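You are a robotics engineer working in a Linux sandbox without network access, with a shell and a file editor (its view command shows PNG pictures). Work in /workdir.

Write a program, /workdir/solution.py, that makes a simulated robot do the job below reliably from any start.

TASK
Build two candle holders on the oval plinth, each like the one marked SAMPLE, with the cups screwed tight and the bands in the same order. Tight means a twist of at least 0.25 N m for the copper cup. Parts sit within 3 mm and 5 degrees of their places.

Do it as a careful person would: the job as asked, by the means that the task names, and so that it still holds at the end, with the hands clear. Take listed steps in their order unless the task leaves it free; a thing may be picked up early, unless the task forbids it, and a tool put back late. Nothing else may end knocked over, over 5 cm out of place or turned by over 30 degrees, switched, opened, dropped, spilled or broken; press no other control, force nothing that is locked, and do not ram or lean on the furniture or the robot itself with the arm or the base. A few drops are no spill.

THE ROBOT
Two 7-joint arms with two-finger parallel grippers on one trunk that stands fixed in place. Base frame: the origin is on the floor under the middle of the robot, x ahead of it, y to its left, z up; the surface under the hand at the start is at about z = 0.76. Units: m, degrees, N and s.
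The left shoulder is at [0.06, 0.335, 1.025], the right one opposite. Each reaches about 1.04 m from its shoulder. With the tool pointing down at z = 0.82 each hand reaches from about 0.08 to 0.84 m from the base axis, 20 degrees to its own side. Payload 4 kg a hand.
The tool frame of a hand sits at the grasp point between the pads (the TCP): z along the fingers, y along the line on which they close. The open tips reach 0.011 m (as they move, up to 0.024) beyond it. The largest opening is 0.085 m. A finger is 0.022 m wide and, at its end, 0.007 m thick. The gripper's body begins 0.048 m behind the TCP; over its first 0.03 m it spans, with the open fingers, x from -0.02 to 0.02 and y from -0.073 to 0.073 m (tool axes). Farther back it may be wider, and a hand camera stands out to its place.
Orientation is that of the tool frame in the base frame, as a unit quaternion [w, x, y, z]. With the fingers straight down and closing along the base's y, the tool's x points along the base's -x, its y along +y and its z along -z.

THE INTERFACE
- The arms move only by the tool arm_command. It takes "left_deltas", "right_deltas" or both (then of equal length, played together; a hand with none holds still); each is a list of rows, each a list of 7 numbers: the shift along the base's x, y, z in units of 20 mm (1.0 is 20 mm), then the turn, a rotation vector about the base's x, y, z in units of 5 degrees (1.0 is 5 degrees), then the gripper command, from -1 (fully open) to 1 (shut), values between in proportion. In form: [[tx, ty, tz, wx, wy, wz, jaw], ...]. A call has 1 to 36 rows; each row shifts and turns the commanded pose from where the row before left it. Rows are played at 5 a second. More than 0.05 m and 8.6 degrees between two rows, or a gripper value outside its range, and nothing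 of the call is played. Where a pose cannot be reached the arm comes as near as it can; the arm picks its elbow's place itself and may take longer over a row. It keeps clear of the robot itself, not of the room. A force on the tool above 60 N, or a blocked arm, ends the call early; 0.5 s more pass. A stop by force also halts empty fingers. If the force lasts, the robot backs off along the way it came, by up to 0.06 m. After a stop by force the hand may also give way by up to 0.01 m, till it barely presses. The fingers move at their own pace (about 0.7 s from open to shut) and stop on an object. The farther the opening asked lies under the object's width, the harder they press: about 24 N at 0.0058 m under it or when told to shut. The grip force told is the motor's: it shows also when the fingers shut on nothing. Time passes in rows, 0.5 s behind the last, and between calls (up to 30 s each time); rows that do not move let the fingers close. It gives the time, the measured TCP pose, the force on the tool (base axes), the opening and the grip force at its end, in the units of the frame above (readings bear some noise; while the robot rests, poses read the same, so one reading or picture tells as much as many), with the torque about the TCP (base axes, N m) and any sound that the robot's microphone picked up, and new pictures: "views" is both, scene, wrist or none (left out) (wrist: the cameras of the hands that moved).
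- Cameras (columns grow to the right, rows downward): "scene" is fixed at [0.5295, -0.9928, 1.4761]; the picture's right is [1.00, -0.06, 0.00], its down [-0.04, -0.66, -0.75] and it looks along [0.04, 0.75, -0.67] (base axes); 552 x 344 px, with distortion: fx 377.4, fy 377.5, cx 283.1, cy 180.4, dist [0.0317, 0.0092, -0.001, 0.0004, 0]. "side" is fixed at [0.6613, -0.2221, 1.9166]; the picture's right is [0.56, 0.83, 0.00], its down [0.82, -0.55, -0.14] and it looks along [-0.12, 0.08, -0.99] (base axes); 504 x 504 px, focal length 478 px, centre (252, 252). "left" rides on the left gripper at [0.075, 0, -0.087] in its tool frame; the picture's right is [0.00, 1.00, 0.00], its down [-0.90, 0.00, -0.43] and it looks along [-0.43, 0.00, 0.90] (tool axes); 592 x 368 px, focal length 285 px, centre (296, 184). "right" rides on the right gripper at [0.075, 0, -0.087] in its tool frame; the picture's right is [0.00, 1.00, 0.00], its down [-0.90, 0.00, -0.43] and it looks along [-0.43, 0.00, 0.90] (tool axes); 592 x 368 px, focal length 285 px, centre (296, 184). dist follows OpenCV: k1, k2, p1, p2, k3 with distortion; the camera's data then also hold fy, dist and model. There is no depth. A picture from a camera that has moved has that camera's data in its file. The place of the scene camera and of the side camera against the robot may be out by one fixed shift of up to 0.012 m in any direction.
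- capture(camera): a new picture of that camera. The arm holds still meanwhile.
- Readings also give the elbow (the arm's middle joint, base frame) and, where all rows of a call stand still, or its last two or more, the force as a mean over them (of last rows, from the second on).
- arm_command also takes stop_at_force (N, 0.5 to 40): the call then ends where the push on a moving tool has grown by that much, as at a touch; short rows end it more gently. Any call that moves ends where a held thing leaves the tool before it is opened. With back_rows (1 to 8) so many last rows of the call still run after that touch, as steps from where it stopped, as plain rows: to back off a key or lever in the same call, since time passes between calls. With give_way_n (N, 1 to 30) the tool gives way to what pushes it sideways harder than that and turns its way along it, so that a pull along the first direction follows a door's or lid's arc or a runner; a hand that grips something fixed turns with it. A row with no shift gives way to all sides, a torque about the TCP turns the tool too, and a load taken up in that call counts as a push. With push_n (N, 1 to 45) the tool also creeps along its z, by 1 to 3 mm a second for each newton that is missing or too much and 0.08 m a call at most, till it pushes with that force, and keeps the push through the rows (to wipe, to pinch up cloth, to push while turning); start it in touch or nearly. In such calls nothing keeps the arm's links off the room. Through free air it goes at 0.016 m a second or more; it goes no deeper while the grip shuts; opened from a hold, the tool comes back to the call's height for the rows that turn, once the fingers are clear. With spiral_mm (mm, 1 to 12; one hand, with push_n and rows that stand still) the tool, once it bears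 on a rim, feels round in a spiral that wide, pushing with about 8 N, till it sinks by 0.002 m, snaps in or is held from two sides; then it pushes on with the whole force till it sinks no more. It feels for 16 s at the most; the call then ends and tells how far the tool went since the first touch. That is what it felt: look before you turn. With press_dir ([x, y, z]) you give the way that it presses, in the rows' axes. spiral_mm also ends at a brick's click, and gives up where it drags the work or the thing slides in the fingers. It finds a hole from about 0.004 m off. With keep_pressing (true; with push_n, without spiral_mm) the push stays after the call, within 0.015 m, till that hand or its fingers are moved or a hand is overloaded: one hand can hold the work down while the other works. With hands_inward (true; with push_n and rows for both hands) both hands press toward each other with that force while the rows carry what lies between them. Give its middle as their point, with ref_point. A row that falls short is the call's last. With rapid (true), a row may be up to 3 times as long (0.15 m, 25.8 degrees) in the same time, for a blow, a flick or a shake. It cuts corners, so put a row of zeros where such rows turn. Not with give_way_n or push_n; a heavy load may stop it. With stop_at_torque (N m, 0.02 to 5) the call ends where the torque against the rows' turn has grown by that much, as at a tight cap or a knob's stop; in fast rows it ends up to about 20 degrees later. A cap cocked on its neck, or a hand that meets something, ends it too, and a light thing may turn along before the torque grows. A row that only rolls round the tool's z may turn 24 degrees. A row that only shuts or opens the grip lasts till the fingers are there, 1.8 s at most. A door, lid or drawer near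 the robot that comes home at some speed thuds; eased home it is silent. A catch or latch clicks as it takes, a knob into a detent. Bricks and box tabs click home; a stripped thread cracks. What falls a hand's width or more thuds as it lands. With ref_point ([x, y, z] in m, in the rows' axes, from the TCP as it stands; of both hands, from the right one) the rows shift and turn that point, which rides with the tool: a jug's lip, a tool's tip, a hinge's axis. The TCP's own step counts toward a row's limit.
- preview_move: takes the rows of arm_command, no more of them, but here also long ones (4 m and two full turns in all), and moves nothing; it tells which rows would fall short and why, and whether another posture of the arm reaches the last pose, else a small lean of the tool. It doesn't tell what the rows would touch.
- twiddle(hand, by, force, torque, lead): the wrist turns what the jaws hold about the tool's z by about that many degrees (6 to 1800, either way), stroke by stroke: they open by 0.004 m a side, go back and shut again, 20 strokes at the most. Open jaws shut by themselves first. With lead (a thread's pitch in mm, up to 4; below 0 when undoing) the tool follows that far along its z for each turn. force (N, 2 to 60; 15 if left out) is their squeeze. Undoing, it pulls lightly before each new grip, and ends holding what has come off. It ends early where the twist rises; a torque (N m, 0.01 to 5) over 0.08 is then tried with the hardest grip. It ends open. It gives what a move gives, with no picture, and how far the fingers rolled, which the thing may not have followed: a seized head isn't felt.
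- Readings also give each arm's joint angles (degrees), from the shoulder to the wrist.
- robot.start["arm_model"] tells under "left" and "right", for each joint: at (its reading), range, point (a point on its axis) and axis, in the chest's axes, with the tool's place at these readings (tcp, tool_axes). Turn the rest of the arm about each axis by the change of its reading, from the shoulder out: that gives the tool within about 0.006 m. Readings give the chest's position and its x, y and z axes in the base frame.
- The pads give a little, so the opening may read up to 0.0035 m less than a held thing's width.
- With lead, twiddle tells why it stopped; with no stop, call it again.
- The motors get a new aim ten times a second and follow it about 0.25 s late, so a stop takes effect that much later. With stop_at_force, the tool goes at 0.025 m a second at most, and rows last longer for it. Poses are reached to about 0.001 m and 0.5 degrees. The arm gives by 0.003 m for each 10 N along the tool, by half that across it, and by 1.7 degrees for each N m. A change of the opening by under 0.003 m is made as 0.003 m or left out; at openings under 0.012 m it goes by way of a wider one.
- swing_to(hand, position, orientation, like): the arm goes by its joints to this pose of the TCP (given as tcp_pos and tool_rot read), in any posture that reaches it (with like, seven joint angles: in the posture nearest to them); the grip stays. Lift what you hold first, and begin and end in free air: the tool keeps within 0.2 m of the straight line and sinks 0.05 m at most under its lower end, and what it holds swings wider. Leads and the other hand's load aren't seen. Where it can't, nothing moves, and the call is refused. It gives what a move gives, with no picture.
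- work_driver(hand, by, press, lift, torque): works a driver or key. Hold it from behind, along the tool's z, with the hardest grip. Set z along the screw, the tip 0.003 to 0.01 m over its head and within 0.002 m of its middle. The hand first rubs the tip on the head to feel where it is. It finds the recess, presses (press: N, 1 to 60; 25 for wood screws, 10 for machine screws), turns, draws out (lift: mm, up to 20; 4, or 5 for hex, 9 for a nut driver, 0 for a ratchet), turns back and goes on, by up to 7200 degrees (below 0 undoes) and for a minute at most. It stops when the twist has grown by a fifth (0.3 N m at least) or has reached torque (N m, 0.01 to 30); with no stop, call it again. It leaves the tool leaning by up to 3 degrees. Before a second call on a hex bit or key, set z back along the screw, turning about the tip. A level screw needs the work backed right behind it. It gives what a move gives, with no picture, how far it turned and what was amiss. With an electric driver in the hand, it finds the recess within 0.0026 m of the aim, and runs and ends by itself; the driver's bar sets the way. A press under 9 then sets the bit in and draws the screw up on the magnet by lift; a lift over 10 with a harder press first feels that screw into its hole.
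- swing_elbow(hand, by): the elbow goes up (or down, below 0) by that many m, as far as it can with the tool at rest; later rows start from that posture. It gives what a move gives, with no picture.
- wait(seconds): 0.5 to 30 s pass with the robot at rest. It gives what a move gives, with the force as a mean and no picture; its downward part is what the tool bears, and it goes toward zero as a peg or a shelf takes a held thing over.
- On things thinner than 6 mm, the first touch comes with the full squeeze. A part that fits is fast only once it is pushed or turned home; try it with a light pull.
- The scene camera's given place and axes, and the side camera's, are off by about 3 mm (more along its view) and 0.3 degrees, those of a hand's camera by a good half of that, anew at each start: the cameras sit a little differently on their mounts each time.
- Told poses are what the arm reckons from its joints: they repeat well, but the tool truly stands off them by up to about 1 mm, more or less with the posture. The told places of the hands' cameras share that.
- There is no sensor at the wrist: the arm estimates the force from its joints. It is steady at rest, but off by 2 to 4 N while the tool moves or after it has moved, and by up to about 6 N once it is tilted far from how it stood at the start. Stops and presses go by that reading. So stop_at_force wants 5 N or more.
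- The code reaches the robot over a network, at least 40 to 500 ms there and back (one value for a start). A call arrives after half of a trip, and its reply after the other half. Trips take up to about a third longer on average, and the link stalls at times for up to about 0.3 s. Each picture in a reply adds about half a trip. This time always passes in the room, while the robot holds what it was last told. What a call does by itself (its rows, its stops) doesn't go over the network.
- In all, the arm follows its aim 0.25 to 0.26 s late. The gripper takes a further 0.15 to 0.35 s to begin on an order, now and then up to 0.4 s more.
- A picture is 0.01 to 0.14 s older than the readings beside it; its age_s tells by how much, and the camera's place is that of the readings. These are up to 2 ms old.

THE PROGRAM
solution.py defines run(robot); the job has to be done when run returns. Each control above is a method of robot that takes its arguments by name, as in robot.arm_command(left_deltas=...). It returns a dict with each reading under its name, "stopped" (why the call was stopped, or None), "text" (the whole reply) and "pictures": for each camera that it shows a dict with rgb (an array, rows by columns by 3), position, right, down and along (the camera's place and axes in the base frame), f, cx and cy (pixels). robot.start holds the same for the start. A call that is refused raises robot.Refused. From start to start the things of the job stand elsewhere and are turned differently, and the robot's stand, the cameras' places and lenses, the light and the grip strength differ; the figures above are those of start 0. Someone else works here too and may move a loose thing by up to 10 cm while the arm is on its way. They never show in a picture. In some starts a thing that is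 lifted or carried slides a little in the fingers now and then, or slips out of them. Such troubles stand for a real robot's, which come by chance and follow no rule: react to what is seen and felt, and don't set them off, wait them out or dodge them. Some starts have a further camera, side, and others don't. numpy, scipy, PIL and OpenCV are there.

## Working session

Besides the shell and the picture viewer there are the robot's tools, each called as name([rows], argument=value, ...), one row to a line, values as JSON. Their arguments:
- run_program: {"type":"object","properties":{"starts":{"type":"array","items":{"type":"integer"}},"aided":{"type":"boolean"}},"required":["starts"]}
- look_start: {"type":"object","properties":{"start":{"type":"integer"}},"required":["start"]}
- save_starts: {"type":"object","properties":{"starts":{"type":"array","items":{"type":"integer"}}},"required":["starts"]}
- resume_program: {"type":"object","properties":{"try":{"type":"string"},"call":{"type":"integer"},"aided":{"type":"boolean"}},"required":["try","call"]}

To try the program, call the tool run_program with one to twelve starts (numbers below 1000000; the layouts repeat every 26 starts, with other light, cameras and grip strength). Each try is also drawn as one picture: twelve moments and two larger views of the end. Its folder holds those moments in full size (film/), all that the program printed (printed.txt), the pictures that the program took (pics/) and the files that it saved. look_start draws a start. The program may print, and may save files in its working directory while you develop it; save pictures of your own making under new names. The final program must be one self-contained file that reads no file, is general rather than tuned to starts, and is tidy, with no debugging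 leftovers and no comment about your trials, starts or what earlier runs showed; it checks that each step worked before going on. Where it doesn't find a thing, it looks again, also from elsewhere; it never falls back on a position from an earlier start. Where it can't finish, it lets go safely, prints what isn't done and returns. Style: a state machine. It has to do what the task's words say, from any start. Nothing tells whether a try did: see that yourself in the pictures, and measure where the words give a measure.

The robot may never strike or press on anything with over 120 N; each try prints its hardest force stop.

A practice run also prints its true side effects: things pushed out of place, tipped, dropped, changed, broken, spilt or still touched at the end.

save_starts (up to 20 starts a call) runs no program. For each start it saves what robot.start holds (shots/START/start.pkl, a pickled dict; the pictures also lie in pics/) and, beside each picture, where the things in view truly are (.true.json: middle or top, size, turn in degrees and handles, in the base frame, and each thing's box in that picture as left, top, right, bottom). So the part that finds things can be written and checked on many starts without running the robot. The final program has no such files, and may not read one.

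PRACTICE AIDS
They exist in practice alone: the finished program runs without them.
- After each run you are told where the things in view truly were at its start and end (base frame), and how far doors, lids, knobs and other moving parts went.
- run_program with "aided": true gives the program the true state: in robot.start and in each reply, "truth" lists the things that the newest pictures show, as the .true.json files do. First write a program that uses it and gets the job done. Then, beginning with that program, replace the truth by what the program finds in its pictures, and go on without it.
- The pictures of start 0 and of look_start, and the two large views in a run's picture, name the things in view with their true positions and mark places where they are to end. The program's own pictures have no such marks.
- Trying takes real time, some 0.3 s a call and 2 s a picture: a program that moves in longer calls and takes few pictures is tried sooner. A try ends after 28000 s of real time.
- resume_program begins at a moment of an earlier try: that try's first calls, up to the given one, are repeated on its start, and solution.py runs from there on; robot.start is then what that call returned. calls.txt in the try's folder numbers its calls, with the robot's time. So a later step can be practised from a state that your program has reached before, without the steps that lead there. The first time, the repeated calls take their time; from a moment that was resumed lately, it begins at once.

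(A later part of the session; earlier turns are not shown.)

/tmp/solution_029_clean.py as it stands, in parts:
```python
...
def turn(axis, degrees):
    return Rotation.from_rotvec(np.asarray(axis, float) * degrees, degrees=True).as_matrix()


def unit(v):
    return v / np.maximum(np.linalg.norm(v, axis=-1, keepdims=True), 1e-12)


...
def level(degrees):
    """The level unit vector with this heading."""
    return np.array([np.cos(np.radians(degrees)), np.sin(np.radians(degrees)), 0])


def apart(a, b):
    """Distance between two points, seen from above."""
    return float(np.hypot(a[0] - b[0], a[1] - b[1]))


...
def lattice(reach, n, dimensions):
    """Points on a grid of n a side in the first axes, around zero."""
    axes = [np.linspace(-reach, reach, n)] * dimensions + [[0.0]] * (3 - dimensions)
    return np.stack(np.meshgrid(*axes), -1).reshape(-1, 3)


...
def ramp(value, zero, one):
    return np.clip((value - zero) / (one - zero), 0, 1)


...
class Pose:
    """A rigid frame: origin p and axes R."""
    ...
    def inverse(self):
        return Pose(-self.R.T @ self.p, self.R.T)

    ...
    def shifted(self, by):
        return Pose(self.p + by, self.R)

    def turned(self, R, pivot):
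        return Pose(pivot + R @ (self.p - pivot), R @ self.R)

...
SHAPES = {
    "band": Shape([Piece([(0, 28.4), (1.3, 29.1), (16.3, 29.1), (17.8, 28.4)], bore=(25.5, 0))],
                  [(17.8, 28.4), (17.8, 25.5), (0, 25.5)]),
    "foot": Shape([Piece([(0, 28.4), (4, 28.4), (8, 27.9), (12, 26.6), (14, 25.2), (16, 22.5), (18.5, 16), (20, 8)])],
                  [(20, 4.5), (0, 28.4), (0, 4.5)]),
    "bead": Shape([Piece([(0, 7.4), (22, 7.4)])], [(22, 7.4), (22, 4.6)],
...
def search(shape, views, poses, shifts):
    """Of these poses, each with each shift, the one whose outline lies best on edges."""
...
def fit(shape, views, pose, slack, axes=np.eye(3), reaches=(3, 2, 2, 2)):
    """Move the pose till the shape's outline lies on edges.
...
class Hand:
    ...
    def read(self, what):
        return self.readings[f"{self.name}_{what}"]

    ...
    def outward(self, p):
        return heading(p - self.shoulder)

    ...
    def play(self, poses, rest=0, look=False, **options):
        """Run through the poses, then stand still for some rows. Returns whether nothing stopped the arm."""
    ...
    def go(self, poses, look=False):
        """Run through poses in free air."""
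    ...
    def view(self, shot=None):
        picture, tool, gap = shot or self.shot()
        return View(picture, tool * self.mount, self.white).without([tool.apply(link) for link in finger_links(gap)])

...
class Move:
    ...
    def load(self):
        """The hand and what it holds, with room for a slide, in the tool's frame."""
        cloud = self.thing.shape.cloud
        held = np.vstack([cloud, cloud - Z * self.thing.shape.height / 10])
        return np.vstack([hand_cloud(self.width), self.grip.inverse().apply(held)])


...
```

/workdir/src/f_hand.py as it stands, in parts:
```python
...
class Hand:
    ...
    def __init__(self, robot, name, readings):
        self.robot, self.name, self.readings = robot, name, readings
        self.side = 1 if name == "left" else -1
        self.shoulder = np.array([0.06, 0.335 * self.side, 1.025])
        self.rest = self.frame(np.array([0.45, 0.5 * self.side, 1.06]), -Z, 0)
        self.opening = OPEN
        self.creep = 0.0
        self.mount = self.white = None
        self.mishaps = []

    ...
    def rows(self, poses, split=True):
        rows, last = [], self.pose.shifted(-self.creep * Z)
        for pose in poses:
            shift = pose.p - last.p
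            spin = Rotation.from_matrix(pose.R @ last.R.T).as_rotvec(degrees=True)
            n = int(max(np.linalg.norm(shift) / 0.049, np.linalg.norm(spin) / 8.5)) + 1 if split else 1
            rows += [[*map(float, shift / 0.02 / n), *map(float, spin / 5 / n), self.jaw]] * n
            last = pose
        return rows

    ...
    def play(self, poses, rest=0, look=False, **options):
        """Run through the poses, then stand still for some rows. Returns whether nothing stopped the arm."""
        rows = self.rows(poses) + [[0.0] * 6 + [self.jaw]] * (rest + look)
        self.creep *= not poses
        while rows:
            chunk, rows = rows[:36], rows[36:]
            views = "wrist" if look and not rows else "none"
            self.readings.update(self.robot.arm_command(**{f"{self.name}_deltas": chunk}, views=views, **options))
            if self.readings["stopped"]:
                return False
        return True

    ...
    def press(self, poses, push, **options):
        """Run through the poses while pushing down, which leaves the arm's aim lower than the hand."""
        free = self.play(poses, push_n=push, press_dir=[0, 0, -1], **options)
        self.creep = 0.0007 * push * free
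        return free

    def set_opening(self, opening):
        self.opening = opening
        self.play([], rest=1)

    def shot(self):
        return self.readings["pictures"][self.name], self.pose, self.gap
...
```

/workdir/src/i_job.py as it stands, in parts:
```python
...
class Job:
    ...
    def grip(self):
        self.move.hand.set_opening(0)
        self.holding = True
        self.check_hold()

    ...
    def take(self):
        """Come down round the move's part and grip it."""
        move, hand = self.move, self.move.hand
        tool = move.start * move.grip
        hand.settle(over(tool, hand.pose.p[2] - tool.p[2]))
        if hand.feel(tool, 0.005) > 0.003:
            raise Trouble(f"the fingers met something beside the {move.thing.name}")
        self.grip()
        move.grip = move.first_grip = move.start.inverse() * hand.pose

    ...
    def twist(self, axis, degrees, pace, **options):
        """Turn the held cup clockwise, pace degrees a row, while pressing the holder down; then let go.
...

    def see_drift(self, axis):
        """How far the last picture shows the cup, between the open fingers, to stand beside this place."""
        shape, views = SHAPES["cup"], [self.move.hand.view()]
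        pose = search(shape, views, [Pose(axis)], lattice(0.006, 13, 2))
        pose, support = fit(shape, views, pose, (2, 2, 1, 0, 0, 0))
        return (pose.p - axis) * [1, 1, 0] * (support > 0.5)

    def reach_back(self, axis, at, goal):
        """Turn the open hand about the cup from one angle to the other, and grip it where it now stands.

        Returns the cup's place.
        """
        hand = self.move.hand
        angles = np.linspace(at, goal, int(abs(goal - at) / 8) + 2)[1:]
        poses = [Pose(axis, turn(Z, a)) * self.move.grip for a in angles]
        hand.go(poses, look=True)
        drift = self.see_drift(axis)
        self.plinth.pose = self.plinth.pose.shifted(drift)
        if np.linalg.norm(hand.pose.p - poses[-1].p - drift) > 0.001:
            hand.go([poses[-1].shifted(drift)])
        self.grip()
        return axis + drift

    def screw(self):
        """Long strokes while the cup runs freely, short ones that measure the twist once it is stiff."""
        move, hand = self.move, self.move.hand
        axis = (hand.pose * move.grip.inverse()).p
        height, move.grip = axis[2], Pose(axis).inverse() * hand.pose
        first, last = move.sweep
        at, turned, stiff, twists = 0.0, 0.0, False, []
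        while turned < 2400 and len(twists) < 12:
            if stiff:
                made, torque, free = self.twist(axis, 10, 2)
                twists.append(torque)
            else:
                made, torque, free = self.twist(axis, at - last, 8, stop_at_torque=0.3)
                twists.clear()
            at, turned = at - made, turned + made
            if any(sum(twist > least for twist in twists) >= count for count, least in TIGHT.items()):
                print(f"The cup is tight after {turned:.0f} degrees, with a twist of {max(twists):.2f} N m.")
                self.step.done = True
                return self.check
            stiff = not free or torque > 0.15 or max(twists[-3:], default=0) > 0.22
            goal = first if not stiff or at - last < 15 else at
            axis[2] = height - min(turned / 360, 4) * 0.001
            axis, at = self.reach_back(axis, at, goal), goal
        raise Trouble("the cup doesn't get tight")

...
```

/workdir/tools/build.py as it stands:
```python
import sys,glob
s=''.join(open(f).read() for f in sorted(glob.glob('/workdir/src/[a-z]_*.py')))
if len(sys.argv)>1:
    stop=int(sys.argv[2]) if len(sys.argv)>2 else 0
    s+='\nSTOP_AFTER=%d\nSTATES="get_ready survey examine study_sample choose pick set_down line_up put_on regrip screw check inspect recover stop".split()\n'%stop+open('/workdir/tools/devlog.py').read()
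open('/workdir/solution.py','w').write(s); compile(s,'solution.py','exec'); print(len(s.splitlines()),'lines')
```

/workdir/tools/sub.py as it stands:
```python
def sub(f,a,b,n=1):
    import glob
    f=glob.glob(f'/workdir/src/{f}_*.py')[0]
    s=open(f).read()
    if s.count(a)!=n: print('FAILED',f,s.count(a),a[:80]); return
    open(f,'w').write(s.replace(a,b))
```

```bash
cd /workdir && python3 - <<'E'
exec(open('/workdir/tools/sub.py').read())
sub('i','''    def reach_back(self, axis, at, goal):
        """Turn the open hand about the cup from one angle to the other, and grip it where it now stands.

        Returns the cup's place.
        """
        hand = self.move.hand
        angles = np.linspace(at, goal, int(abs(goal - at) / 8) + 2)[1:]
        poses = [Pose(axis, turn(Z, a)) * self.move.grip for a in angles]
        hand.go(poses, look=True)
        drift = self.see_drift(axis)
''','''    def reach_back(self, cup, at, goal):
        """Turn the open hand about the cup's pose from one angle to the other, and grip the cup where it is seen.

        Returns the cup's new pose.
        """
        hand = self.move.hand
        angles = np.linspace(at, goal, int(abs(goal - at) / 8) + 2)[1:]
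        poses = [(cup * self.move.grip).turned(turn(Z, a), cup.p) for a in angles]
        hand.go(poses, look=True)
        drift = self.see_drift(cup.p)
''')
sub('i','''        return axis + drift
''','''        return cup.shifted(drift)
''')
sub('i','''        move, hand = self.move, self.move.hand
        axis = (hand.pose * move.grip.inverse()).p
        height, move.grip = axis[2], Pose(axis).inverse() * hand.pose
        first, last = move.sweep
''','''        cup = self.move.hand.pose * self.move.grip.inverse()
        height, (first, last) = cup.p[2], self.move.sweep
''')
sub('i','self.twist(axis, 10, 2)','self.twist(cup.p, 10, 2)')
sub('i','self.twist(axis, at - last','self.twist(cup.p, at - last')
sub('i','''            axis[2] = height - min(turned / 360, 4) * 0.001
            axis, at = self.reach_back(axis, at, goal), goal
''','''            cup.p[2] = height - min(turned / 360, 4) * 0.001
            cup, at = self.reach_back(cup, at, goal), goal
''')
sub('i','''    def see_drift(self, axis):
        """How far the last picture shows the cup, between the open fingers, to stand beside this place."""
        shape, views = SHAPES["cup"], [self.move.hand.view()]
        pose = search(shape, views, [Pose(axis)], lattice(0.006, 13, 2))
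        pose, support = fit(shape, views, pose, (2, 2, 1, 0, 0, 0))
        return (pose.p - axis) * [1, 1, 0] * (support > 0.5)
''','''    def see_drift(self, place):
        """How far the last picture shows the cup, between the open fingers, to stand beside this place."""
        shape, views = SHAPES["cup"], [self.move.hand.view()]
        pose = search(shape, views, [Pose(place)], lattice(0.006, 13, 2))
        pose, support = fit(shape, views, pose, (2, 2, 1, 0, 0, 0))
        return (pose.p - place) * [1, 1, 0] * (support > 0.5)
''')
E
python3 tools/build.py dev 5; sed -n 492,562p src/i_job.py
```

```text
1888 lines

    def twist(self, axis, degrees, pace, **options):
        """Turn the held cup clockwise, pace degrees a row, while pressing the holder down; then let go.

        Returns the turn made, the twist that letting go took off the hand, and whether the stroke ran to its end.
        """
        hand = self.move.hand
        start = hand.pose
        angles = np.linspace(0, -degrees, int(np.ceil(degrees / pace)) + 1)[1:]
        free = hand.press([start.turned(turn(Z, a), axis) for a in angles], 11, **options)
        self.check_hold()
        torque = hand.read("torque")[2]
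        self.let_go()
        made = (heading(start.R[:, 1]) - heading(hand.pose.R[:, 1]) + 20) % 360 - 20
        return made, torque - hand.read("torque")[2], free

    def see_drift(self, place):
        """How far the last picture shows the cup, between the open fingers, to stand beside this place."""
        shape, views = SHAPES["cup"], [self.move.hand.view()]
        pose = search(shape, views, [Pose(place)], lattice(0.006, 13, 2))
        pose, support = fit(shape, views, pose, (2, 2, 1, 0, 0, 0))
        return (pose.p - place) * [1, 1, 0] * (support > 0.5)

    def reach_back(self, cup, at, goal):
        """Turn the open hand about the cup's pose from one angle to the other, and grip the cup where it is seen.

        Returns the cup's new pose.
        """
        hand = self.move.hand
        angles = np.linspace(at, goal, int(abs(goal - at) / 8) + 2)[1:]
        poses = [(cup * self.move.grip).turned(turn(Z, a), cup.p) for a in angles]
        hand.go(poses, look=True)
        drift = self.see_drift(cup.p)
        self.plinth.pose = self.plinth.pose.shifted(drift)
        if np.linalg.norm(hand.pose.p - poses[-1].p - drift) > 0.001:
            hand.go([poses[-1].shifted(drift)])
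        self.grip()
        return cup.shifted(drift)

    def screw(self):
        """Long strokes while the cup runs freely, short ones that measure the twist once it is stiff."""
        cup = self.move.hand.pose * self.move.grip.inverse()
        height, (first, last) = cup.p[2], self.move.sweep
        at, turned, stiff, twists = 0.0, 0.0, False, []
        while turned < 2400 and len(twists) < 12:
            if stiff:
                made, torque, free = self.twist(cup.p, 10, 2)
                twists.append(torque)
            else:
                made, torque, free = self.twist(cup.p, at - last, 8, stop_at_torque=0.3)
                twists.clear()
            at, turned = at - made, turned + made
            if any(sum(twist > least for twist in twists) >= count for count, least in TIGHT.items()):
                print(f"The cup is tight after {turned:.0f} degrees, with a twist of {max(twists):.2f} N m.")
                self.step.done = True
                return self.check
            stiff = not free or torque > 0.15 or max(twists[-3:], default=0) > 0.22
            goal = first if not stiff or at - last < 15 else at
            cup.p[2] = height - min(turned / 360, 4) * 0.001
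            cup, at = self.reach_back(cup, at, goal), goal
        raise Trouble("the cup doesn't get tight")

    # ---- states: checking the work

    def see_seated(self, view, step):
        """Whether the view shows the step's part in its place."""
        if step.colour:
            return read_bands([view], Step(step.rod, "cup").pose(self.plinth))[step.place] == step.colour
        thing, views = step.thing(self.plinth), [view.behind(self.stacked(but=[step]))]
        pose = search(thing.shape, views, [thing.pose], lattice(0.002, 5, 3))
        pose, support = fit(thing.shape, views, pose, (1, 1, 1, 2, 2, 0))
```

run_program(starts=[3020,71,64], aided=true)

```text
start 3020: the program ran to its end; ended at 653 s after 212 calls; force stops 0; side effects: none; picture: runs/031_start3020/film.png
truly, at the start (base frame, m): oval plinth middle [0.691, 0.033, 0.794], turned -179.0 degrees; domed foot middle [0.667, 0.33, 0.77], turned -10.0 degrees; crystal bead middle [0.55, 0.024, 0.771], turned -41.0 degrees; silver rhinestone band middle [0.735, 0.479, 0.769], turned -157.0 degrees; black rhinestone band middle [0.679, 0.152, 0.769], turned 75.0 degrees; pink rhinestone band middle [0.609, 0.443, 0.769], turned 69.0 degrees; silver rhinestone band middle [0.586, 0.324, 0.769], turned 176.0 degrees; pink flameless candle middle [0.584, 0.153, 0.788], turned -162.0 degrees; domed foot middle [0.768, -0.071, 0.77], turned 173.0 degrees; crystal bead middle [0.672, -0.313, 0.771], turned 56.0 degrees; silver rhinestone band middle [0.524, -0.149, 0.769], turned -91.0 degrees; black rhinestone band middle [0.664, -0.091, 0.769], turned 28.0 degrees; pink rhinestone band middle [0.516, -0.063, 0.769], turned -157.0 degrees; silver rhinestone band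 middle [0.581, -0.262, 0.769], turned -81.0 degrees; pink flameless candle middle [0.63, -0.186, 0.788], turned 175.0 degrees; copper cup middle [0.786, 0.306, 0.787], turned -134.0 degrees
truly, at the end (base frame, m): oval plinth middle [0.716, 0.057, 0.794], turned 155.0 degrees; domed foot middle [0.766, 0.034, 0.786], turned -104.0 degrees; crystal bead middle [0.767, 0.034, 0.807], turned -104.0 degrees; silver rhinestone band middle [0.735, 0.479, 0.769], turned -157.0 degrees; black rhinestone band middle [0.679, 0.152, 0.769], turned 75.0 degrees; pink rhinestone band middle [0.609, 0.443, 0.769], turned 69.0 degrees; silver rhinestone band middle [0.586, 0.324, 0.769], turned 176.0 degrees; pink flameless candle middle [0.584, 0.153, 0.788], turned -162.0 degrees; domed foot middle [0.666, 0.08, 0.786], turned 119.0 degrees; crystal bead middle [0.666, 0.081, 0.807], turned 88.0 degrees; silver rhinestone band middle [0.524, -0.149, 0.769], turned -91.0 degrees; black rhinestone band middle [0.664, -0.091, 0.769], turned 28.0 degrees; pink rhinestone band middle [0.516, -0.063, 0.769], turned -157.0 degrees; silver rhinestone band middle [0.581, -0.262, 0.769], turned -81.0 degrees; pink flameless candle middle [0.63, -0.186, 0.788], turned 175.0 degrees; copper cup middle [0.767, 0.034, 0.874], turned -23.0 degrees
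The sample's bands, from below: silver, black, pink, silver
The cup is tight after 1492 degrees, with a twist of 0.55 N m.
left: ['silver band'] 11 troubles 0

start 71: the program ran to its end; ended at 578 s after 211 calls; force stops 0; side effects: none; picture: runs/031_start71/film.png
truly, at the start (base frame, m): oval plinth middle [0.729, -0.03, 0.794], turned -94.0 degrees; domed foot middle [0.642, 0.174, 0.77], turned 142.0 degrees; crystal bead middle [0.609, -0.038, 0.771], turned 0.0 degrees; silver rhinestone band middle [0.541, 0.224, 0.769], turned 59.0 degrees; black rhinestone band middle [0.752, 0.12, 0.769], turned -90.0 degrees; pink rhinestone band middle [0.747, 0.23, 0.769], turned -145.0 degrees; silver rhinestone band middle [0.686, 0.344, 0.769], turned -155.0 degrees; pink flameless candle middle [0.585, 0.033, 0.788], turned -80.0 degrees; domed foot middle [0.66, -0.421, 0.77], turned -143.0 degrees; crystal bead middle [0.544, -0.341, 0.771], turned 45.0 degrees; silver rhinestone band middle [0.638, -0.292, 0.769], turned -166.0 degrees; black rhinestone band middle [0.567, -0.202, 0.769], turned -85.0 degrees; pink rhinestone band middle [0.728, -0.184, 0.769], turned -105.0 degrees; silver rhinestone band middle [0.754, -0.425, 0.769], turned -14.0 degrees; pink flameless candle middle [0.639, -0.191, 0.788], turned -102.0 degrees; copper cup middle [0.582, 0.362, 0.787], turned 81.0 degrees
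truly, at the end (base frame, m): oval plinth middle [0.731, -0.029, 0.794], turned -97.0 degrees; domed foot middle [0.736, 0.026, 0.786], turned 174.0 degrees; silver rhinestone band middle [0.541, 0.224, 0.769], turned 59.0 degrees; black rhinestone band middle [0.752, 0.12, 0.769], turned -90.0 degrees; pink rhinestone band middle [0.747, 0.23, 0.769], turned -145.0 degrees; silver rhinestone band middle [0.686, 0.344, 0.769], turned -155.0 degrees; pink flameless candle middle [0.585, 0.033, 0.788], turned -80.0 degrees; domed foot middle [0.724, -0.084, 0.786], turned -81.0 degrees; crystal bead middle [0.724, -0.084, 0.807], turned -88.0 degrees; silver rhinestone band middle [0.638, -0.292, 0.769], turned -166.0 degrees; black rhinestone band middle [0.567, -0.202, 0.769], turned -85.0 degrees; pink rhinestone band middle [0.728, -0.184, 0.769], turned -105.0 degrees; silver rhinestone band middle [0.754, -0.425, 0.769], turned -14.0 degrees; pink flameless candle middle [0.639, -0.191, 0.788], turned -102.0 degrees; copper cup middle [0.737, 0.026, 0.874], turned 102.0 degrees; copper cup middle [0.763, -0.274, 0.816], turned -99.0 degrees
The sample's bands, from below: silver, black, pink, silver
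The cup is tight after 1473 degrees, with a twist of 0.70 N m.
left: ['silver band'] 11 troubles 0

start 64: the program ran to its end; ended at 473 s after 184 calls; force stops 0; side effects: none; picture: runs/031_start64/film.png
truly, at the start (base frame, m): oval plinth middle [0.661, -0.045, 0.794], turned 81.0 degrees; domed foot middle [0.611, 0.252, 0.77], turned -74.0 degrees; crystal bead middle [0.532, 0.176, 0.771], turned -90.0 degrees; silver rhinestone band middle [0.525, 0.34, 0.769], turned -1.0 degrees; black rhinestone band middle [0.701, 0.238, 0.769], turned 168.0 degrees; pink rhinestone band middle [0.511, 0.25, 0.769], turned -92.0 degrees; silver rhinestone band middle [0.53, 0.422, 0.769], turned 13.0 degrees; pink flameless candle middle [0.639, 0.117, 0.788], turned -124.0 degrees; domed foot middle [0.487, -0.253, 0.77], turned 174.0 degrees; crystal bead middle [0.527, -0.059, 0.771], turned 39.0 degrees; silver rhinestone band middle [0.537, -0.379, 0.769], turned 59.0 degrees; black rhinestone band middle [0.533, -0.147, 0.769], turned 51.0 degrees; pink rhinestone band middle [0.51, 0.065, 0.769], turned -167.0 degrees; silver rhinestone band middle [0.676, -0.359, 0.769], turned 135.0 degrees; pink flameless candle middle [0.614, -0.243, 0.788], turned -29.0 degrees; copper cup middle [0.714, 0.357, 0.787], turned 9.0 degrees
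truly, at the end (base frame, m): oval plinth middle [0.658, -0.042, 0.794], turned 78.0 degrees; domed foot middle [0.669, 0.012, 0.786], turned -46.0 degrees; crystal bead middle [0.669, 0.013, 0.807], turned -121.0 degrees; silver rhinestone band middle [0.525, 0.34, 0.769], turned -1.0 degrees; black rhinestone band middle [0.701, 0.238, 0.769], turned 168.0 degrees; pink rhinestone band middle [0.511, 0.25, 0.769], turned -92.0 degrees; silver rhinestone band middle [0.53, 0.422, 0.769], turned 13.0 degrees; pink flameless candle middle [0.639, 0.117, 0.788], turned -124.0 degrees; domed foot middle [0.648, -0.096, 0.786], turned -121.0 degrees; crystal bead middle [0.648, -0.096, 0.807], turned 26.0 degrees; silver rhinestone band middle [0.537, -0.379, 0.769], turned 59.0 degrees; black rhinestone band middle [0.533, -0.147, 0.769], turned 51.0 degrees; pink rhinestone band middle [0.51, 0.065, 0.769], turned -167.0 degrees; silver rhinestone band middle [0.676, -0.359, 0.769], turned 135.0 degrees; pink flameless candle middle [0.614, -0.243, 0.788], turned -29.0 degrees; copper cup middle [0.714, 0.357, 0.787], turned 9.0 degrees
The sample's bands, from below: silver, black, pink, silver
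The foot is not where it was.
The cup is tight after 1477 degrees, with a twist of 0.54 N m.
left: ['silver band'] 11 troubles 0
```

```bash
cd /workdir && cat > tools/walk.py <<'E'
import pickle,sys,re,numpy as np
for run in sys.argv[1:]:
    L=pickle.load(open(f'/workdir/runs/{run}/log.pkl','rb'))
    T={e['call']:e['truth'] for e in L if e['what']=='truth'}
    print(run)
    for e in L:
        if e['what']=='fit' and e['who']=='see_drift':
            c=e['calls'][0]; t=T.get(c,[]); pl=[x for x in t if 'plinth' in x['name']]; cu=[x for x in t if 'cup' in x['name'] and x['centre'][2]>0.86 and np.hypot(x['centre'][0]-e['pose'][0][0],x['centre'][1]-e['pose'][0][1])<0.03]
            print(c,(e['pose'][0]*1000).round(1),'sup %.2f'%e['support'],[(x['centre'],x['yaw'],x['tilt']) for x in pl+cu])
E
python3 tools/walk.py 031_start3020 031_start71
```

```text
031_start3020
111 [747.   34.1 821.3] sup 0.88 [([0.691, 0.033, 0.794], -179.0, 0), ([0.747, 0.035, 0.878], -18.0, 0)]
116 [747.3  34.2 821.1] sup 0.87 [([0.691, 0.034, 0.794], -179.0, 0), ([0.747, 0.034, 0.878], -107.0, 0)]
121 [748.   34.1 820.9] sup 0.86 [([0.692, 0.035, 0.794], 180.0, 0), ([0.748, 0.034, 0.878], 163.0, 0)]
126 [748.6  33.6 820.5] sup 0.87 [([0.693, 0.035, 0.794], 179.0, 0), ([0.749, 0.034, 0.878], 73.0, 0)]
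131 [749.5  34.2 820.5] sup 0.86 [([0.694, 0.036, 0.794], 178.0, 0), ([0.75, 0.034, 0.877], -17.0, 0)]
136 [750.6  34.1 820.1] sup 0.87 [([0.695, 0.037, 0.794], 177.0, 0), ([0.75, 0.034, 0.877], -107.0, 0)]
141 [750.5  34.1 820.1] sup 0.87 [([0.695, 0.037, 0.794], 177.0, 0), ([0.751, 0.034, 0.877], 164.0, 0)]
146 [750.8  33.9 819.6] sup 0.86 [([0.695, 0.037, 0.794], 177.0, 0), ([0.751, 0.034, 0.877], 74.0, 0)]
151 [752.1  34.2 819.5] sup 0.87 [([0.696, 0.039, 0.794], 175.0, 0), ([0.752, 0.034, 0.876], -15.0, 0)]
156 [752.4  33.6 819.9] sup 0.83 [([0.697, 0.04, 0.794], 175.0, 0), ([0.753, 0.034, 0.876], -45.0, 0)]
161 [754.6  33.7 819.3] sup 0.84 [([0.699, 0.042, 0.794], 172.0, 0), ([0.755, 0.034, 0.876], -55.0, 0)]
166 [756.1  33.8 819.4] sup 0.87 [([0.701, 0.043, 0.794], 170.0, 0), ([0.756, 0.034, 0.876], -145.0, 0)]
171 [756.6  33.7 818.8] sup 0.86 [([0.702, 0.044, 0.794], 170.0, 0), ([0.757, 0.034, 0.876], 125.0, 0)]
176 [757.   33.6 818.6] sup 0.86 [([0.702, 0.044, 0.794], 169.0, 0), ([0.757, 0.034, 0.876], 35.0, 0)]
181 [758.3  33.5 818.3] sup 0.85 [([0.704, 0.046, 0.794], 168.0, 0), ([0.758, 0.034, 0.875], -55.0, 0)]
186 [760.4  32.6 819.1] sup 0.85 [([0.706, 0.048, 0.794], 165.0, 0), ([0.76, 0.034, 0.875], -145.0, 0)]
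191 [762.5  32.8 818. ] sup 0.85 [([0.709, 0.05, 0.794], 163.0, 0), ([0.763, 0.033, 0.875], 125.0, 0)]
196 [762.8  32.9 817.5] sup 0.85 [([0.71, 0.05, 0.794], 162.0, 0), ([0.763, 0.033, 0.875], 35.0, 0)]
201 [763.3  32.9 817.4] sup 0.86 [([0.711, 0.051, 0.794], 161.0, 0), ([0.764, 0.033, 0.874], -6.0, 0)]
205 [764.9  32.9 817.7] sup 0.84 [([0.712, 0.053, 0.794], 159.0, 0), ([0.765, 0.033, 0.874], -15.0, 0)]
031_start71
113 [731.7  26.5 820.9] sup 0.88 [([0.728, -0.029, 0.794], -94.0, 0), ([0.732, 0.027, 0.878], 73.0, 0)]
118 [732.   26.4 820.6] sup 0.87 [([0.728, -0.029, 0.794], -94.0, 0), ([0.732, 0.026, 0.878], -47.0, 0)]
123 [731.4  26.5 820.5] sup 0.83 [([0.728, -0.029, 0.794], -94.0, 0), ([0.732, 0.027, 0.878], -90.0, 0)]
127 [731.6  26.4 820.3] sup 0.89 [([0.728, -0.029, 0.794], -94.0, 0), ([0.732, 0.027, 0.878], -99.0, 0)]
132 [731.7  26.5 820.1] sup 0.86 [([0.728, -0.029, 0.794], -94.0, 0), ([0.732, 0.026, 0.877], 141.0, 0)]
137 [731.7  26.3 820. ] sup 0.83 [([0.728, -0.029, 0.794], -94.0, 0), ([0.732, 0.026, 0.877], 103.0, 0)]
141 [732.   26.3 819.9] sup 0.89 [([0.728, -0.029, 0.794], -94.0, 0), ([0.732, 0.026, 0.877], 93.0, 0)]
146 [732.2  26.4 819.8] sup 0.85 [([0.728, -0.029, 0.794], -95.0, 0), ([0.733, 0.026, 0.877], -28.0, 0)]
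151 [732.6  26.3 819.3] sup 0.89 [([0.728, -0.029, 0.794], -95.0, 0), ([0.733, 0.026, 0.877], -148.0, 0)]
155 [732.7  25.9 818.9] sup 0.87 [([0.728, -0.029, 0.794], -95.0, 0), ([0.733, 0.026, 0.876], 92.0, 0)]
160 [732.8  26.2 818.9] sup 0.85 [([0.728, -0.029, 0.794], -95.0, 0), ([0.733, 0.026, 0.876], 66.0, 0)]
165 [732.8  26.2 819. ] sup 0.86 [([0.728, -0.029, 0.794], -95.0, 0), ([0.733, 0.026, 0.876], 56.0, 0)]
170 [734.1  26.1 818.4] sup 0.85 [([0.729, -0.029, 0.794], -95.0, 0), ([0.734, 0.026, 0.876], -64.0, 0)]
175 [734.2  26.4 818.7] sup 0.83 [([0.729, -0.029, 0.794], -95.0, 0), ([0.734, 0.026, 0.876], -113.0, 0)]
180 [734.2  26.2 818.3] sup 0.85 [([0.729, -0.029, 0.794], -95.0, 0), ([0.734, 0.026, 0.876], -123.0, 0)]
185 [735.   26.4 818.2] sup 0.85 [([0.73, -0.029, 0.794], -96.0, 0), ([0.735, 0.026, 0.875], 117.0, 0)]
190 [735.   26.1 817.8] sup 0.84 [([0.73, -0.029, 0.794], -96.0, 0), ([0.735, 0.026, 0.875], -3.0, 0)]
195 [735.7  26.2 818. ] sup 0.85 [([0.73, -0.029, 0.794], -96.0, 0), ([0.736, 0.026, 0.875], -123.0, 0)]
200 [735.9  26.2 817.3] sup 0.84 [([0.73, -0.029, 0.794], -96.0, 0), ([0.736, 0.026, 0.874], 118.0, 0)]
204 [736.1  26.4 817.1] sup 0.87 [([0.73, -0.029, 0.794], -96.0, 0), ([0.736, 0.026, 0.874], 109.0, 0)]
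```

```bash
cd /workdir && cat > tools/couple.py <<'E'
import sys,re,glob,numpy as np
rows=[]
for d in sorted(sum((glob.glob(f'/workdir/runs/{p}*') for p in sys.argv[1:]),[])):
    try: L=open(d+'/trace.txt').read().replace('np.float64','').split('\n')
    except: continue
    mv=None;prev=None
    for l in L:
        if l.startswith('  move') and ' cup ' in l: mv=l
        m=re.match(r'   #(\d+) t=\d+ (.) n=(\d+) (.*?) ?p \[(.*?)\] F \[(.*?)\] T \[(.*?)\] gap (\S+) q \[(.*?)\] ?(.*)',l)
        if not m: continue
        p=np.array(m.group(5).split(','),float); F=np.array(m.group(6).split(','),float); q=np.array(m.group(9).split(','),float)
        if 'push_n' in m.group(4) and 'torque' not in m.group(4) and not m.group(10).strip():
            s=1 if m.group(2)=='l' else -1
            o=p[:2]-[0.06,0.335*s]; r=np.linalg.norm(o); o/=r; t=np.array([-o[1],o[0]])*s
            dd=(p-prev)*1000
            rows.append((float(re.search(r'tilt (\S+)',mv).group(1)),r,q[3],q[2],dd[:2]@o,dd[:2]@t,dd[2],F[:2]@o,F[:2]@t,F[2],s))
        prev=p
R=np.array(rows); np.set_printoptions(precision=2,suppress=True,linewidth=150)
print('tilt r elbow q3 d_out d_side dz F_out F_side Fz side')
for t in sorted(set(R[:,0])):
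    for lo,hi in ((0,.6),(.6,.65),(.65,.69),(.69,.72),(.72,.8)):
        k=(R[:,0]==t)&(R[:,1]>lo)&(R[:,1]<=hi)
        if k.sum(): print(k.sum(),R[k].mean(0),'sd',R[k][:,4:6].std(0))
E
python3 tools/couple.py 022 023 025 026 027 028 030 031
```

```text
tilt r elbow q3 d_out d_side dz F_out F_side Fz side
30 [ 0.    0.56 73.03  4.73  0.43  0.3  -1.34 -1.12  0.16  9.69 -0.93] sd [0.36 0.39]
57 [ 0.    0.63 54.82 -5.61  0.28  0.05 -0.82 -1.33 -0.22 10.35 -0.72] sd [0.33 0.27]
25 [ 0.    0.66 40.08 -1.96  0.44  0.   -0.57 -2.02  0.15 10.52 -0.68] sd [0.59 0.49]
6 [15.    0.64 71.   -8.5   0.57 -0.47 -1.17 -1.06  0.04  9.78 -1.  ] sd [0.58 0.21]
19 [15.    0.67 59.47 -2.05  0.41 -0.2  -0.5  -3.08  0.78 10.36 -0.58] sd [0.6  0.69]
59 [15.    0.7  50.97 -3.64  0.26 -0.31 -0.46 -3.35  0.17 10.55 -0.56] sd [0.59 0.62]
12 [15.    0.73 42.83 -8.42  0.24  0.35 -0.25 -3.6  -0.74 10.42  0.83] sd [0.6  0.09]
4 [25.    0.61 80.75 11.25  0.98  0.33 -1.27  1.27  1.31 10.75 -1.  ] sd [0.83 0.15]
29 [25.    0.75 55.55 -6.07  0.92  0.4  -0.72 -2.52  0.49  9.97  0.72] sd [1.24 1.22]
```

```bash
cd /workdir && grep -n "creep" src/*.py && python3 - <<'E'
exec(open('/workdir/tools/sub.py').read())
sub('f','self.creep = 0.0\n','self.creep = np.zeros(3)\n')
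sub('f','self.pose.shifted(-self.creep * Z)','self.pose.shifted(self.creep)')
sub('f','self.creep *= not poses','self.creep = self.creep * (not poses)')
sub('f','''        """Run through the poses while pushing down, which leaves the arm's aim lower than the hand."""
        free = self.play(poses, push_n=push, press_dir=[0, 0, -1], **options)
        self.creep = 0.0007 * push * free
        return free
''','''        """Run through the poses while pushing down, which leaves the arm's aim lower than the hand.

        An outstretched arm yields outward under a push, so the push leans toward the shoulder.
        """
        lean = 0.1 + 0.25 * ramp(apart(self.pose.p, self.shoulder), 0.6, 0.72)
        way = unit(-Z - lean * level(self.outward(self.pose.p)))
        free = self.play(poses, push_n=push, press_dir=way.tolist(), **options)
        self.creep = 0.0007 * push * free * way
        return free
''')
E
python3 tools/build.py dev 5
```

```text
src/f_hand.py:55:        self.creep = 0.0
src/f_hand.py:121:        rows, last = [], self.pose.shifted(-self.creep * Z)
src/f_hand.py:146:        self.creep *= not poses
src/f_hand.py:198:        self.creep = 0.0007 * push * free
1893 lines
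```

run_program(starts=[3020,71,74], aided=true)

```text
start 3020: the program ran to its end; ended at 683 s after 224 calls; force stops 0; side effects: none; picture: runs/032_start3020/film.png
truly, at the start (base frame, m): oval plinth middle [0.691, 0.033, 0.794], turned -179.0 degrees; domed foot middle [0.667, 0.33, 0.77], turned -10.0 degrees; crystal bead middle [0.55, 0.024, 0.771], turned -41.0 degrees; silver rhinestone band middle [0.735, 0.479, 0.769], turned -157.0 degrees; black rhinestone band middle [0.679, 0.152, 0.769], turned 75.0 degrees; pink rhinestone band middle [0.609, 0.443, 0.769], turned 69.0 degrees; silver rhinestone band middle [0.586, 0.324, 0.769], turned 176.0 degrees; pink flameless candle middle [0.584, 0.153, 0.788], turned -162.0 degrees; domed foot middle [0.768, -0.071, 0.77], turned 173.0 degrees; crystal bead middle [0.672, -0.313, 0.771], turned 56.0 degrees; silver rhinestone band middle [0.524, -0.149, 0.769], turned -91.0 degrees; black rhinestone band middle [0.664, -0.091, 0.769], turned 28.0 degrees; pink rhinestone band middle [0.516, -0.063, 0.769], turned -157.0 degrees; silver rhinestone band middle [0.581, -0.262, 0.769], turned -81.0 degrees; pink flameless candle middle [0.63, -0.186, 0.788], turned 175.0 degrees; copper cup middle [0.786, 0.306, 0.787], turned -134.0 degrees
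truly, at the end (base frame, m): oval plinth middle [0.688, 0.036, 0.794], turned -177.0 degrees; domed foot middle [0.744, 0.039, 0.786], turned -77.0 degrees; crystal bead middle [0.744, 0.039, 0.807], turned -77.0 degrees; silver rhinestone band middle [0.735, 0.479, 0.769], turned -157.0 degrees; black rhinestone band middle [0.679, 0.152, 0.769], turned 75.0 degrees; pink rhinestone band middle [0.609, 0.443, 0.769], turned 69.0 degrees; silver rhinestone band middle [0.586, 0.324, 0.769], turned 176.0 degrees; pink flameless candle middle [0.584, 0.153, 0.788], turned -162.0 degrees; domed foot middle [0.633, 0.032, 0.786], turned 147.0 degrees; crystal bead middle [0.633, 0.033, 0.807], turned 121.0 degrees; silver rhinestone band middle [0.524, -0.149, 0.769], turned -91.0 degrees; black rhinestone band middle [0.664, -0.091, 0.769], turned 28.0 degrees; pink rhinestone band middle [0.516, -0.063, 0.769], turned -157.0 degrees; silver rhinestone band middle [0.581, -0.262, 0.769], turned -81.0 degrees; pink flameless candle middle [0.63, -0.186, 0.788], turned 175.0 degrees; copper cup middle [0.744, 0.039, 0.874], turned 6.0 degrees
The sample's bands, from below: silver, black, pink, silver
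The cup has slid in the fingers; it is put down and taken anew.
The cup is tight after 1464 degrees, with a twist of 0.55 N m.
left: ['silver band'] 11 troubles 0

start 71: the program ran to its end; ended at 612 s after 242 calls; force stops 0; side effects: none; picture: runs/032_start71/film.png
truly, at the start (base frame, m): oval plinth middle [0.729, -0.03, 0.794], turned -94.0 degrees; domed foot middle [0.642, 0.174, 0.77], turned 142.0 degrees; crystal bead middle [0.609, -0.038, 0.771], turned 0.0 degrees; silver rhinestone band middle [0.541, 0.224, 0.769], turned 59.0 degrees; black rhinestone band middle [0.752, 0.12, 0.769], turned -90.0 degrees; pink rhinestone band middle [0.747, 0.23, 0.769], turned -145.0 degrees; silver rhinestone band middle [0.686, 0.344, 0.769], turned -155.0 degrees; pink flameless candle middle [0.585, 0.033, 0.788], turned -80.0 degrees; domed foot middle [0.66, -0.421, 0.77], turned -143.0 degrees; crystal bead middle [0.544, -0.341, 0.771], turned 45.0 degrees; silver rhinestone band middle [0.638, -0.292, 0.769], turned -166.0 degrees; black rhinestone band middle [0.567, -0.202, 0.769], turned -85.0 degrees; pink rhinestone band middle [0.728, -0.184, 0.769], turned -105.0 degrees; silver rhinestone band middle [0.754, -0.425, 0.769], turned -14.0 degrees; pink flameless candle middle [0.639, -0.191, 0.788], turned -102.0 degrees; copper cup middle [0.582, 0.362, 0.787], turned 81.0 degrees
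truly, at the end (base frame, m): oval plinth middle [0.714, -0.029, 0.794], turned -101.0 degrees; domed foot middle [0.724, 0.026, 0.786], turned 169.0 degrees; silver rhinestone band middle [0.541, 0.224, 0.769], turned 59.0 degrees; black rhinestone band middle [0.752, 0.12, 0.769], turned -90.0 degrees; pink rhinestone band middle [0.747, 0.23, 0.769], turned -145.0 degrees; silver rhinestone band middle [0.686, 0.344, 0.769], turned -155.0 degrees; pink flameless candle middle [0.585, 0.033, 0.788], turned -80.0 degrees; domed foot middle [0.703, -0.083, 0.786], turned -85.0 degrees; crystal bead middle [0.703, -0.083, 0.807], turned -94.0 degrees; silver rhinestone band middle [0.638, -0.292, 0.769], turned -166.0 degrees; black rhinestone band middle [0.567, -0.202, 0.769], turned -85.0 degrees; pink rhinestone band middle [0.728, -0.184, 0.769], turned -105.0 degrees; silver rhinestone band middle [0.754, -0.425, 0.769], turned -14.0 degrees; pink flameless candle middle [0.639, -0.191, 0.788], turned -102.0 degrees; copper cup middle [0.724, 0.026, 0.874], turned 98.0 degrees; copper cup middle [0.763, -0.274, 0.816], turned -99.0 degrees
The sample's bands, from below: silver, black, pink, silver
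The cup is tight after 1475 degrees, with a twist of 0.68 N m.
left: ['silver band'] 11 troubles 0

start 74: the program ran to its end; ended at 556 s after 212 calls; force stops 0; side effects: none; picture: runs/032_start74/film.png
truly, at the start (base frame, m): oval plinth middle [0.69, -0.095, 0.794], turned -90.0 degrees; domed foot middle [0.556, 0.344, 0.77], turned -99.0 degrees; crystal bead middle [0.717, 0.046, 0.771], turned -21.0 degrees; silver rhinestone band middle [0.562, 0.033, 0.769], turned -131.0 degrees; black rhinestone band middle [0.596, -0.124, 0.769], turned -97.0 degrees; pink rhinestone band middle [0.615, 0.222, 0.769], turned 68.0 degrees; silver rhinestone band middle [0.677, 0.354, 0.769], turned -163.0 degrees; pink flameless candle middle [0.666, 0.115, 0.788], turned 157.0 degrees; domed foot middle [0.553, -0.35, 0.77], turned 154.0 degrees; crystal bead middle [0.768, -0.156, 0.771], turned -80.0 degrees; silver rhinestone band middle [0.743, -0.454, 0.769], turned 11.0 degrees; black rhinestone band middle [0.579, -0.251, 0.769], turned 34.0 degrees; pink rhinestone band middle [0.701, -0.264, 0.769], turned -71.0 degrees; silver rhinestone band middle [0.575, -0.468, 0.769], turned 43.0 degrees; pink flameless candle middle [0.682, -0.338, 0.788], turned 161.0 degrees; copper cup middle [0.757, 0.232, 0.787], turned 119.0 degrees
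truly, at the end (base frame, m): oval plinth middle [0.686, -0.098, 0.794], turned -92.0 degrees; domed foot middle [0.687, -0.042, 0.786], turned 12.0 degrees; crystal bead middle [0.687, -0.042, 0.807], turned 4.0 degrees; silver rhinestone band middle [0.562, 0.033, 0.769], turned -131.0 degrees; black rhinestone band middle [0.596, -0.124, 0.769], turned -97.0 degrees; pink rhinestone band middle [0.615, 0.222, 0.769], turned 68.0 degrees; silver rhinestone band middle [0.677, 0.354, 0.769], turned -163.0 degrees; pink flameless candle middle [0.666, 0.115, 0.788], turned 157.0 degrees; domed foot middle [0.683, -0.154, 0.786], turned 168.0 degrees; crystal bead middle [0.684, -0.153, 0.807], turned -49.0 degrees; silver rhinestone band middle [0.743, -0.454, 0.769], turned 11.0 degrees; black rhinestone band middle [0.579, -0.251, 0.769], turned 34.0 degrees; pink rhinestone band middle [0.701, -0.264, 0.769], turned -71.0 degrees; silver rhinestone band middle [0.575, -0.468, 0.769], turned 43.0 degrees; pink flameless candle middle [0.682, -0.338, 0.788], turned 161.0 degrees; copper cup middle [0.757, 0.232, 0.787], turned 119.0 degrees
The sample's bands, from below: silver, black, pink, silver
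The cup is not where it was.
The cup is tight after 1467 degrees, with a twist of 0.43 N m.
left: ['silver band'] 11 troubles 0
```

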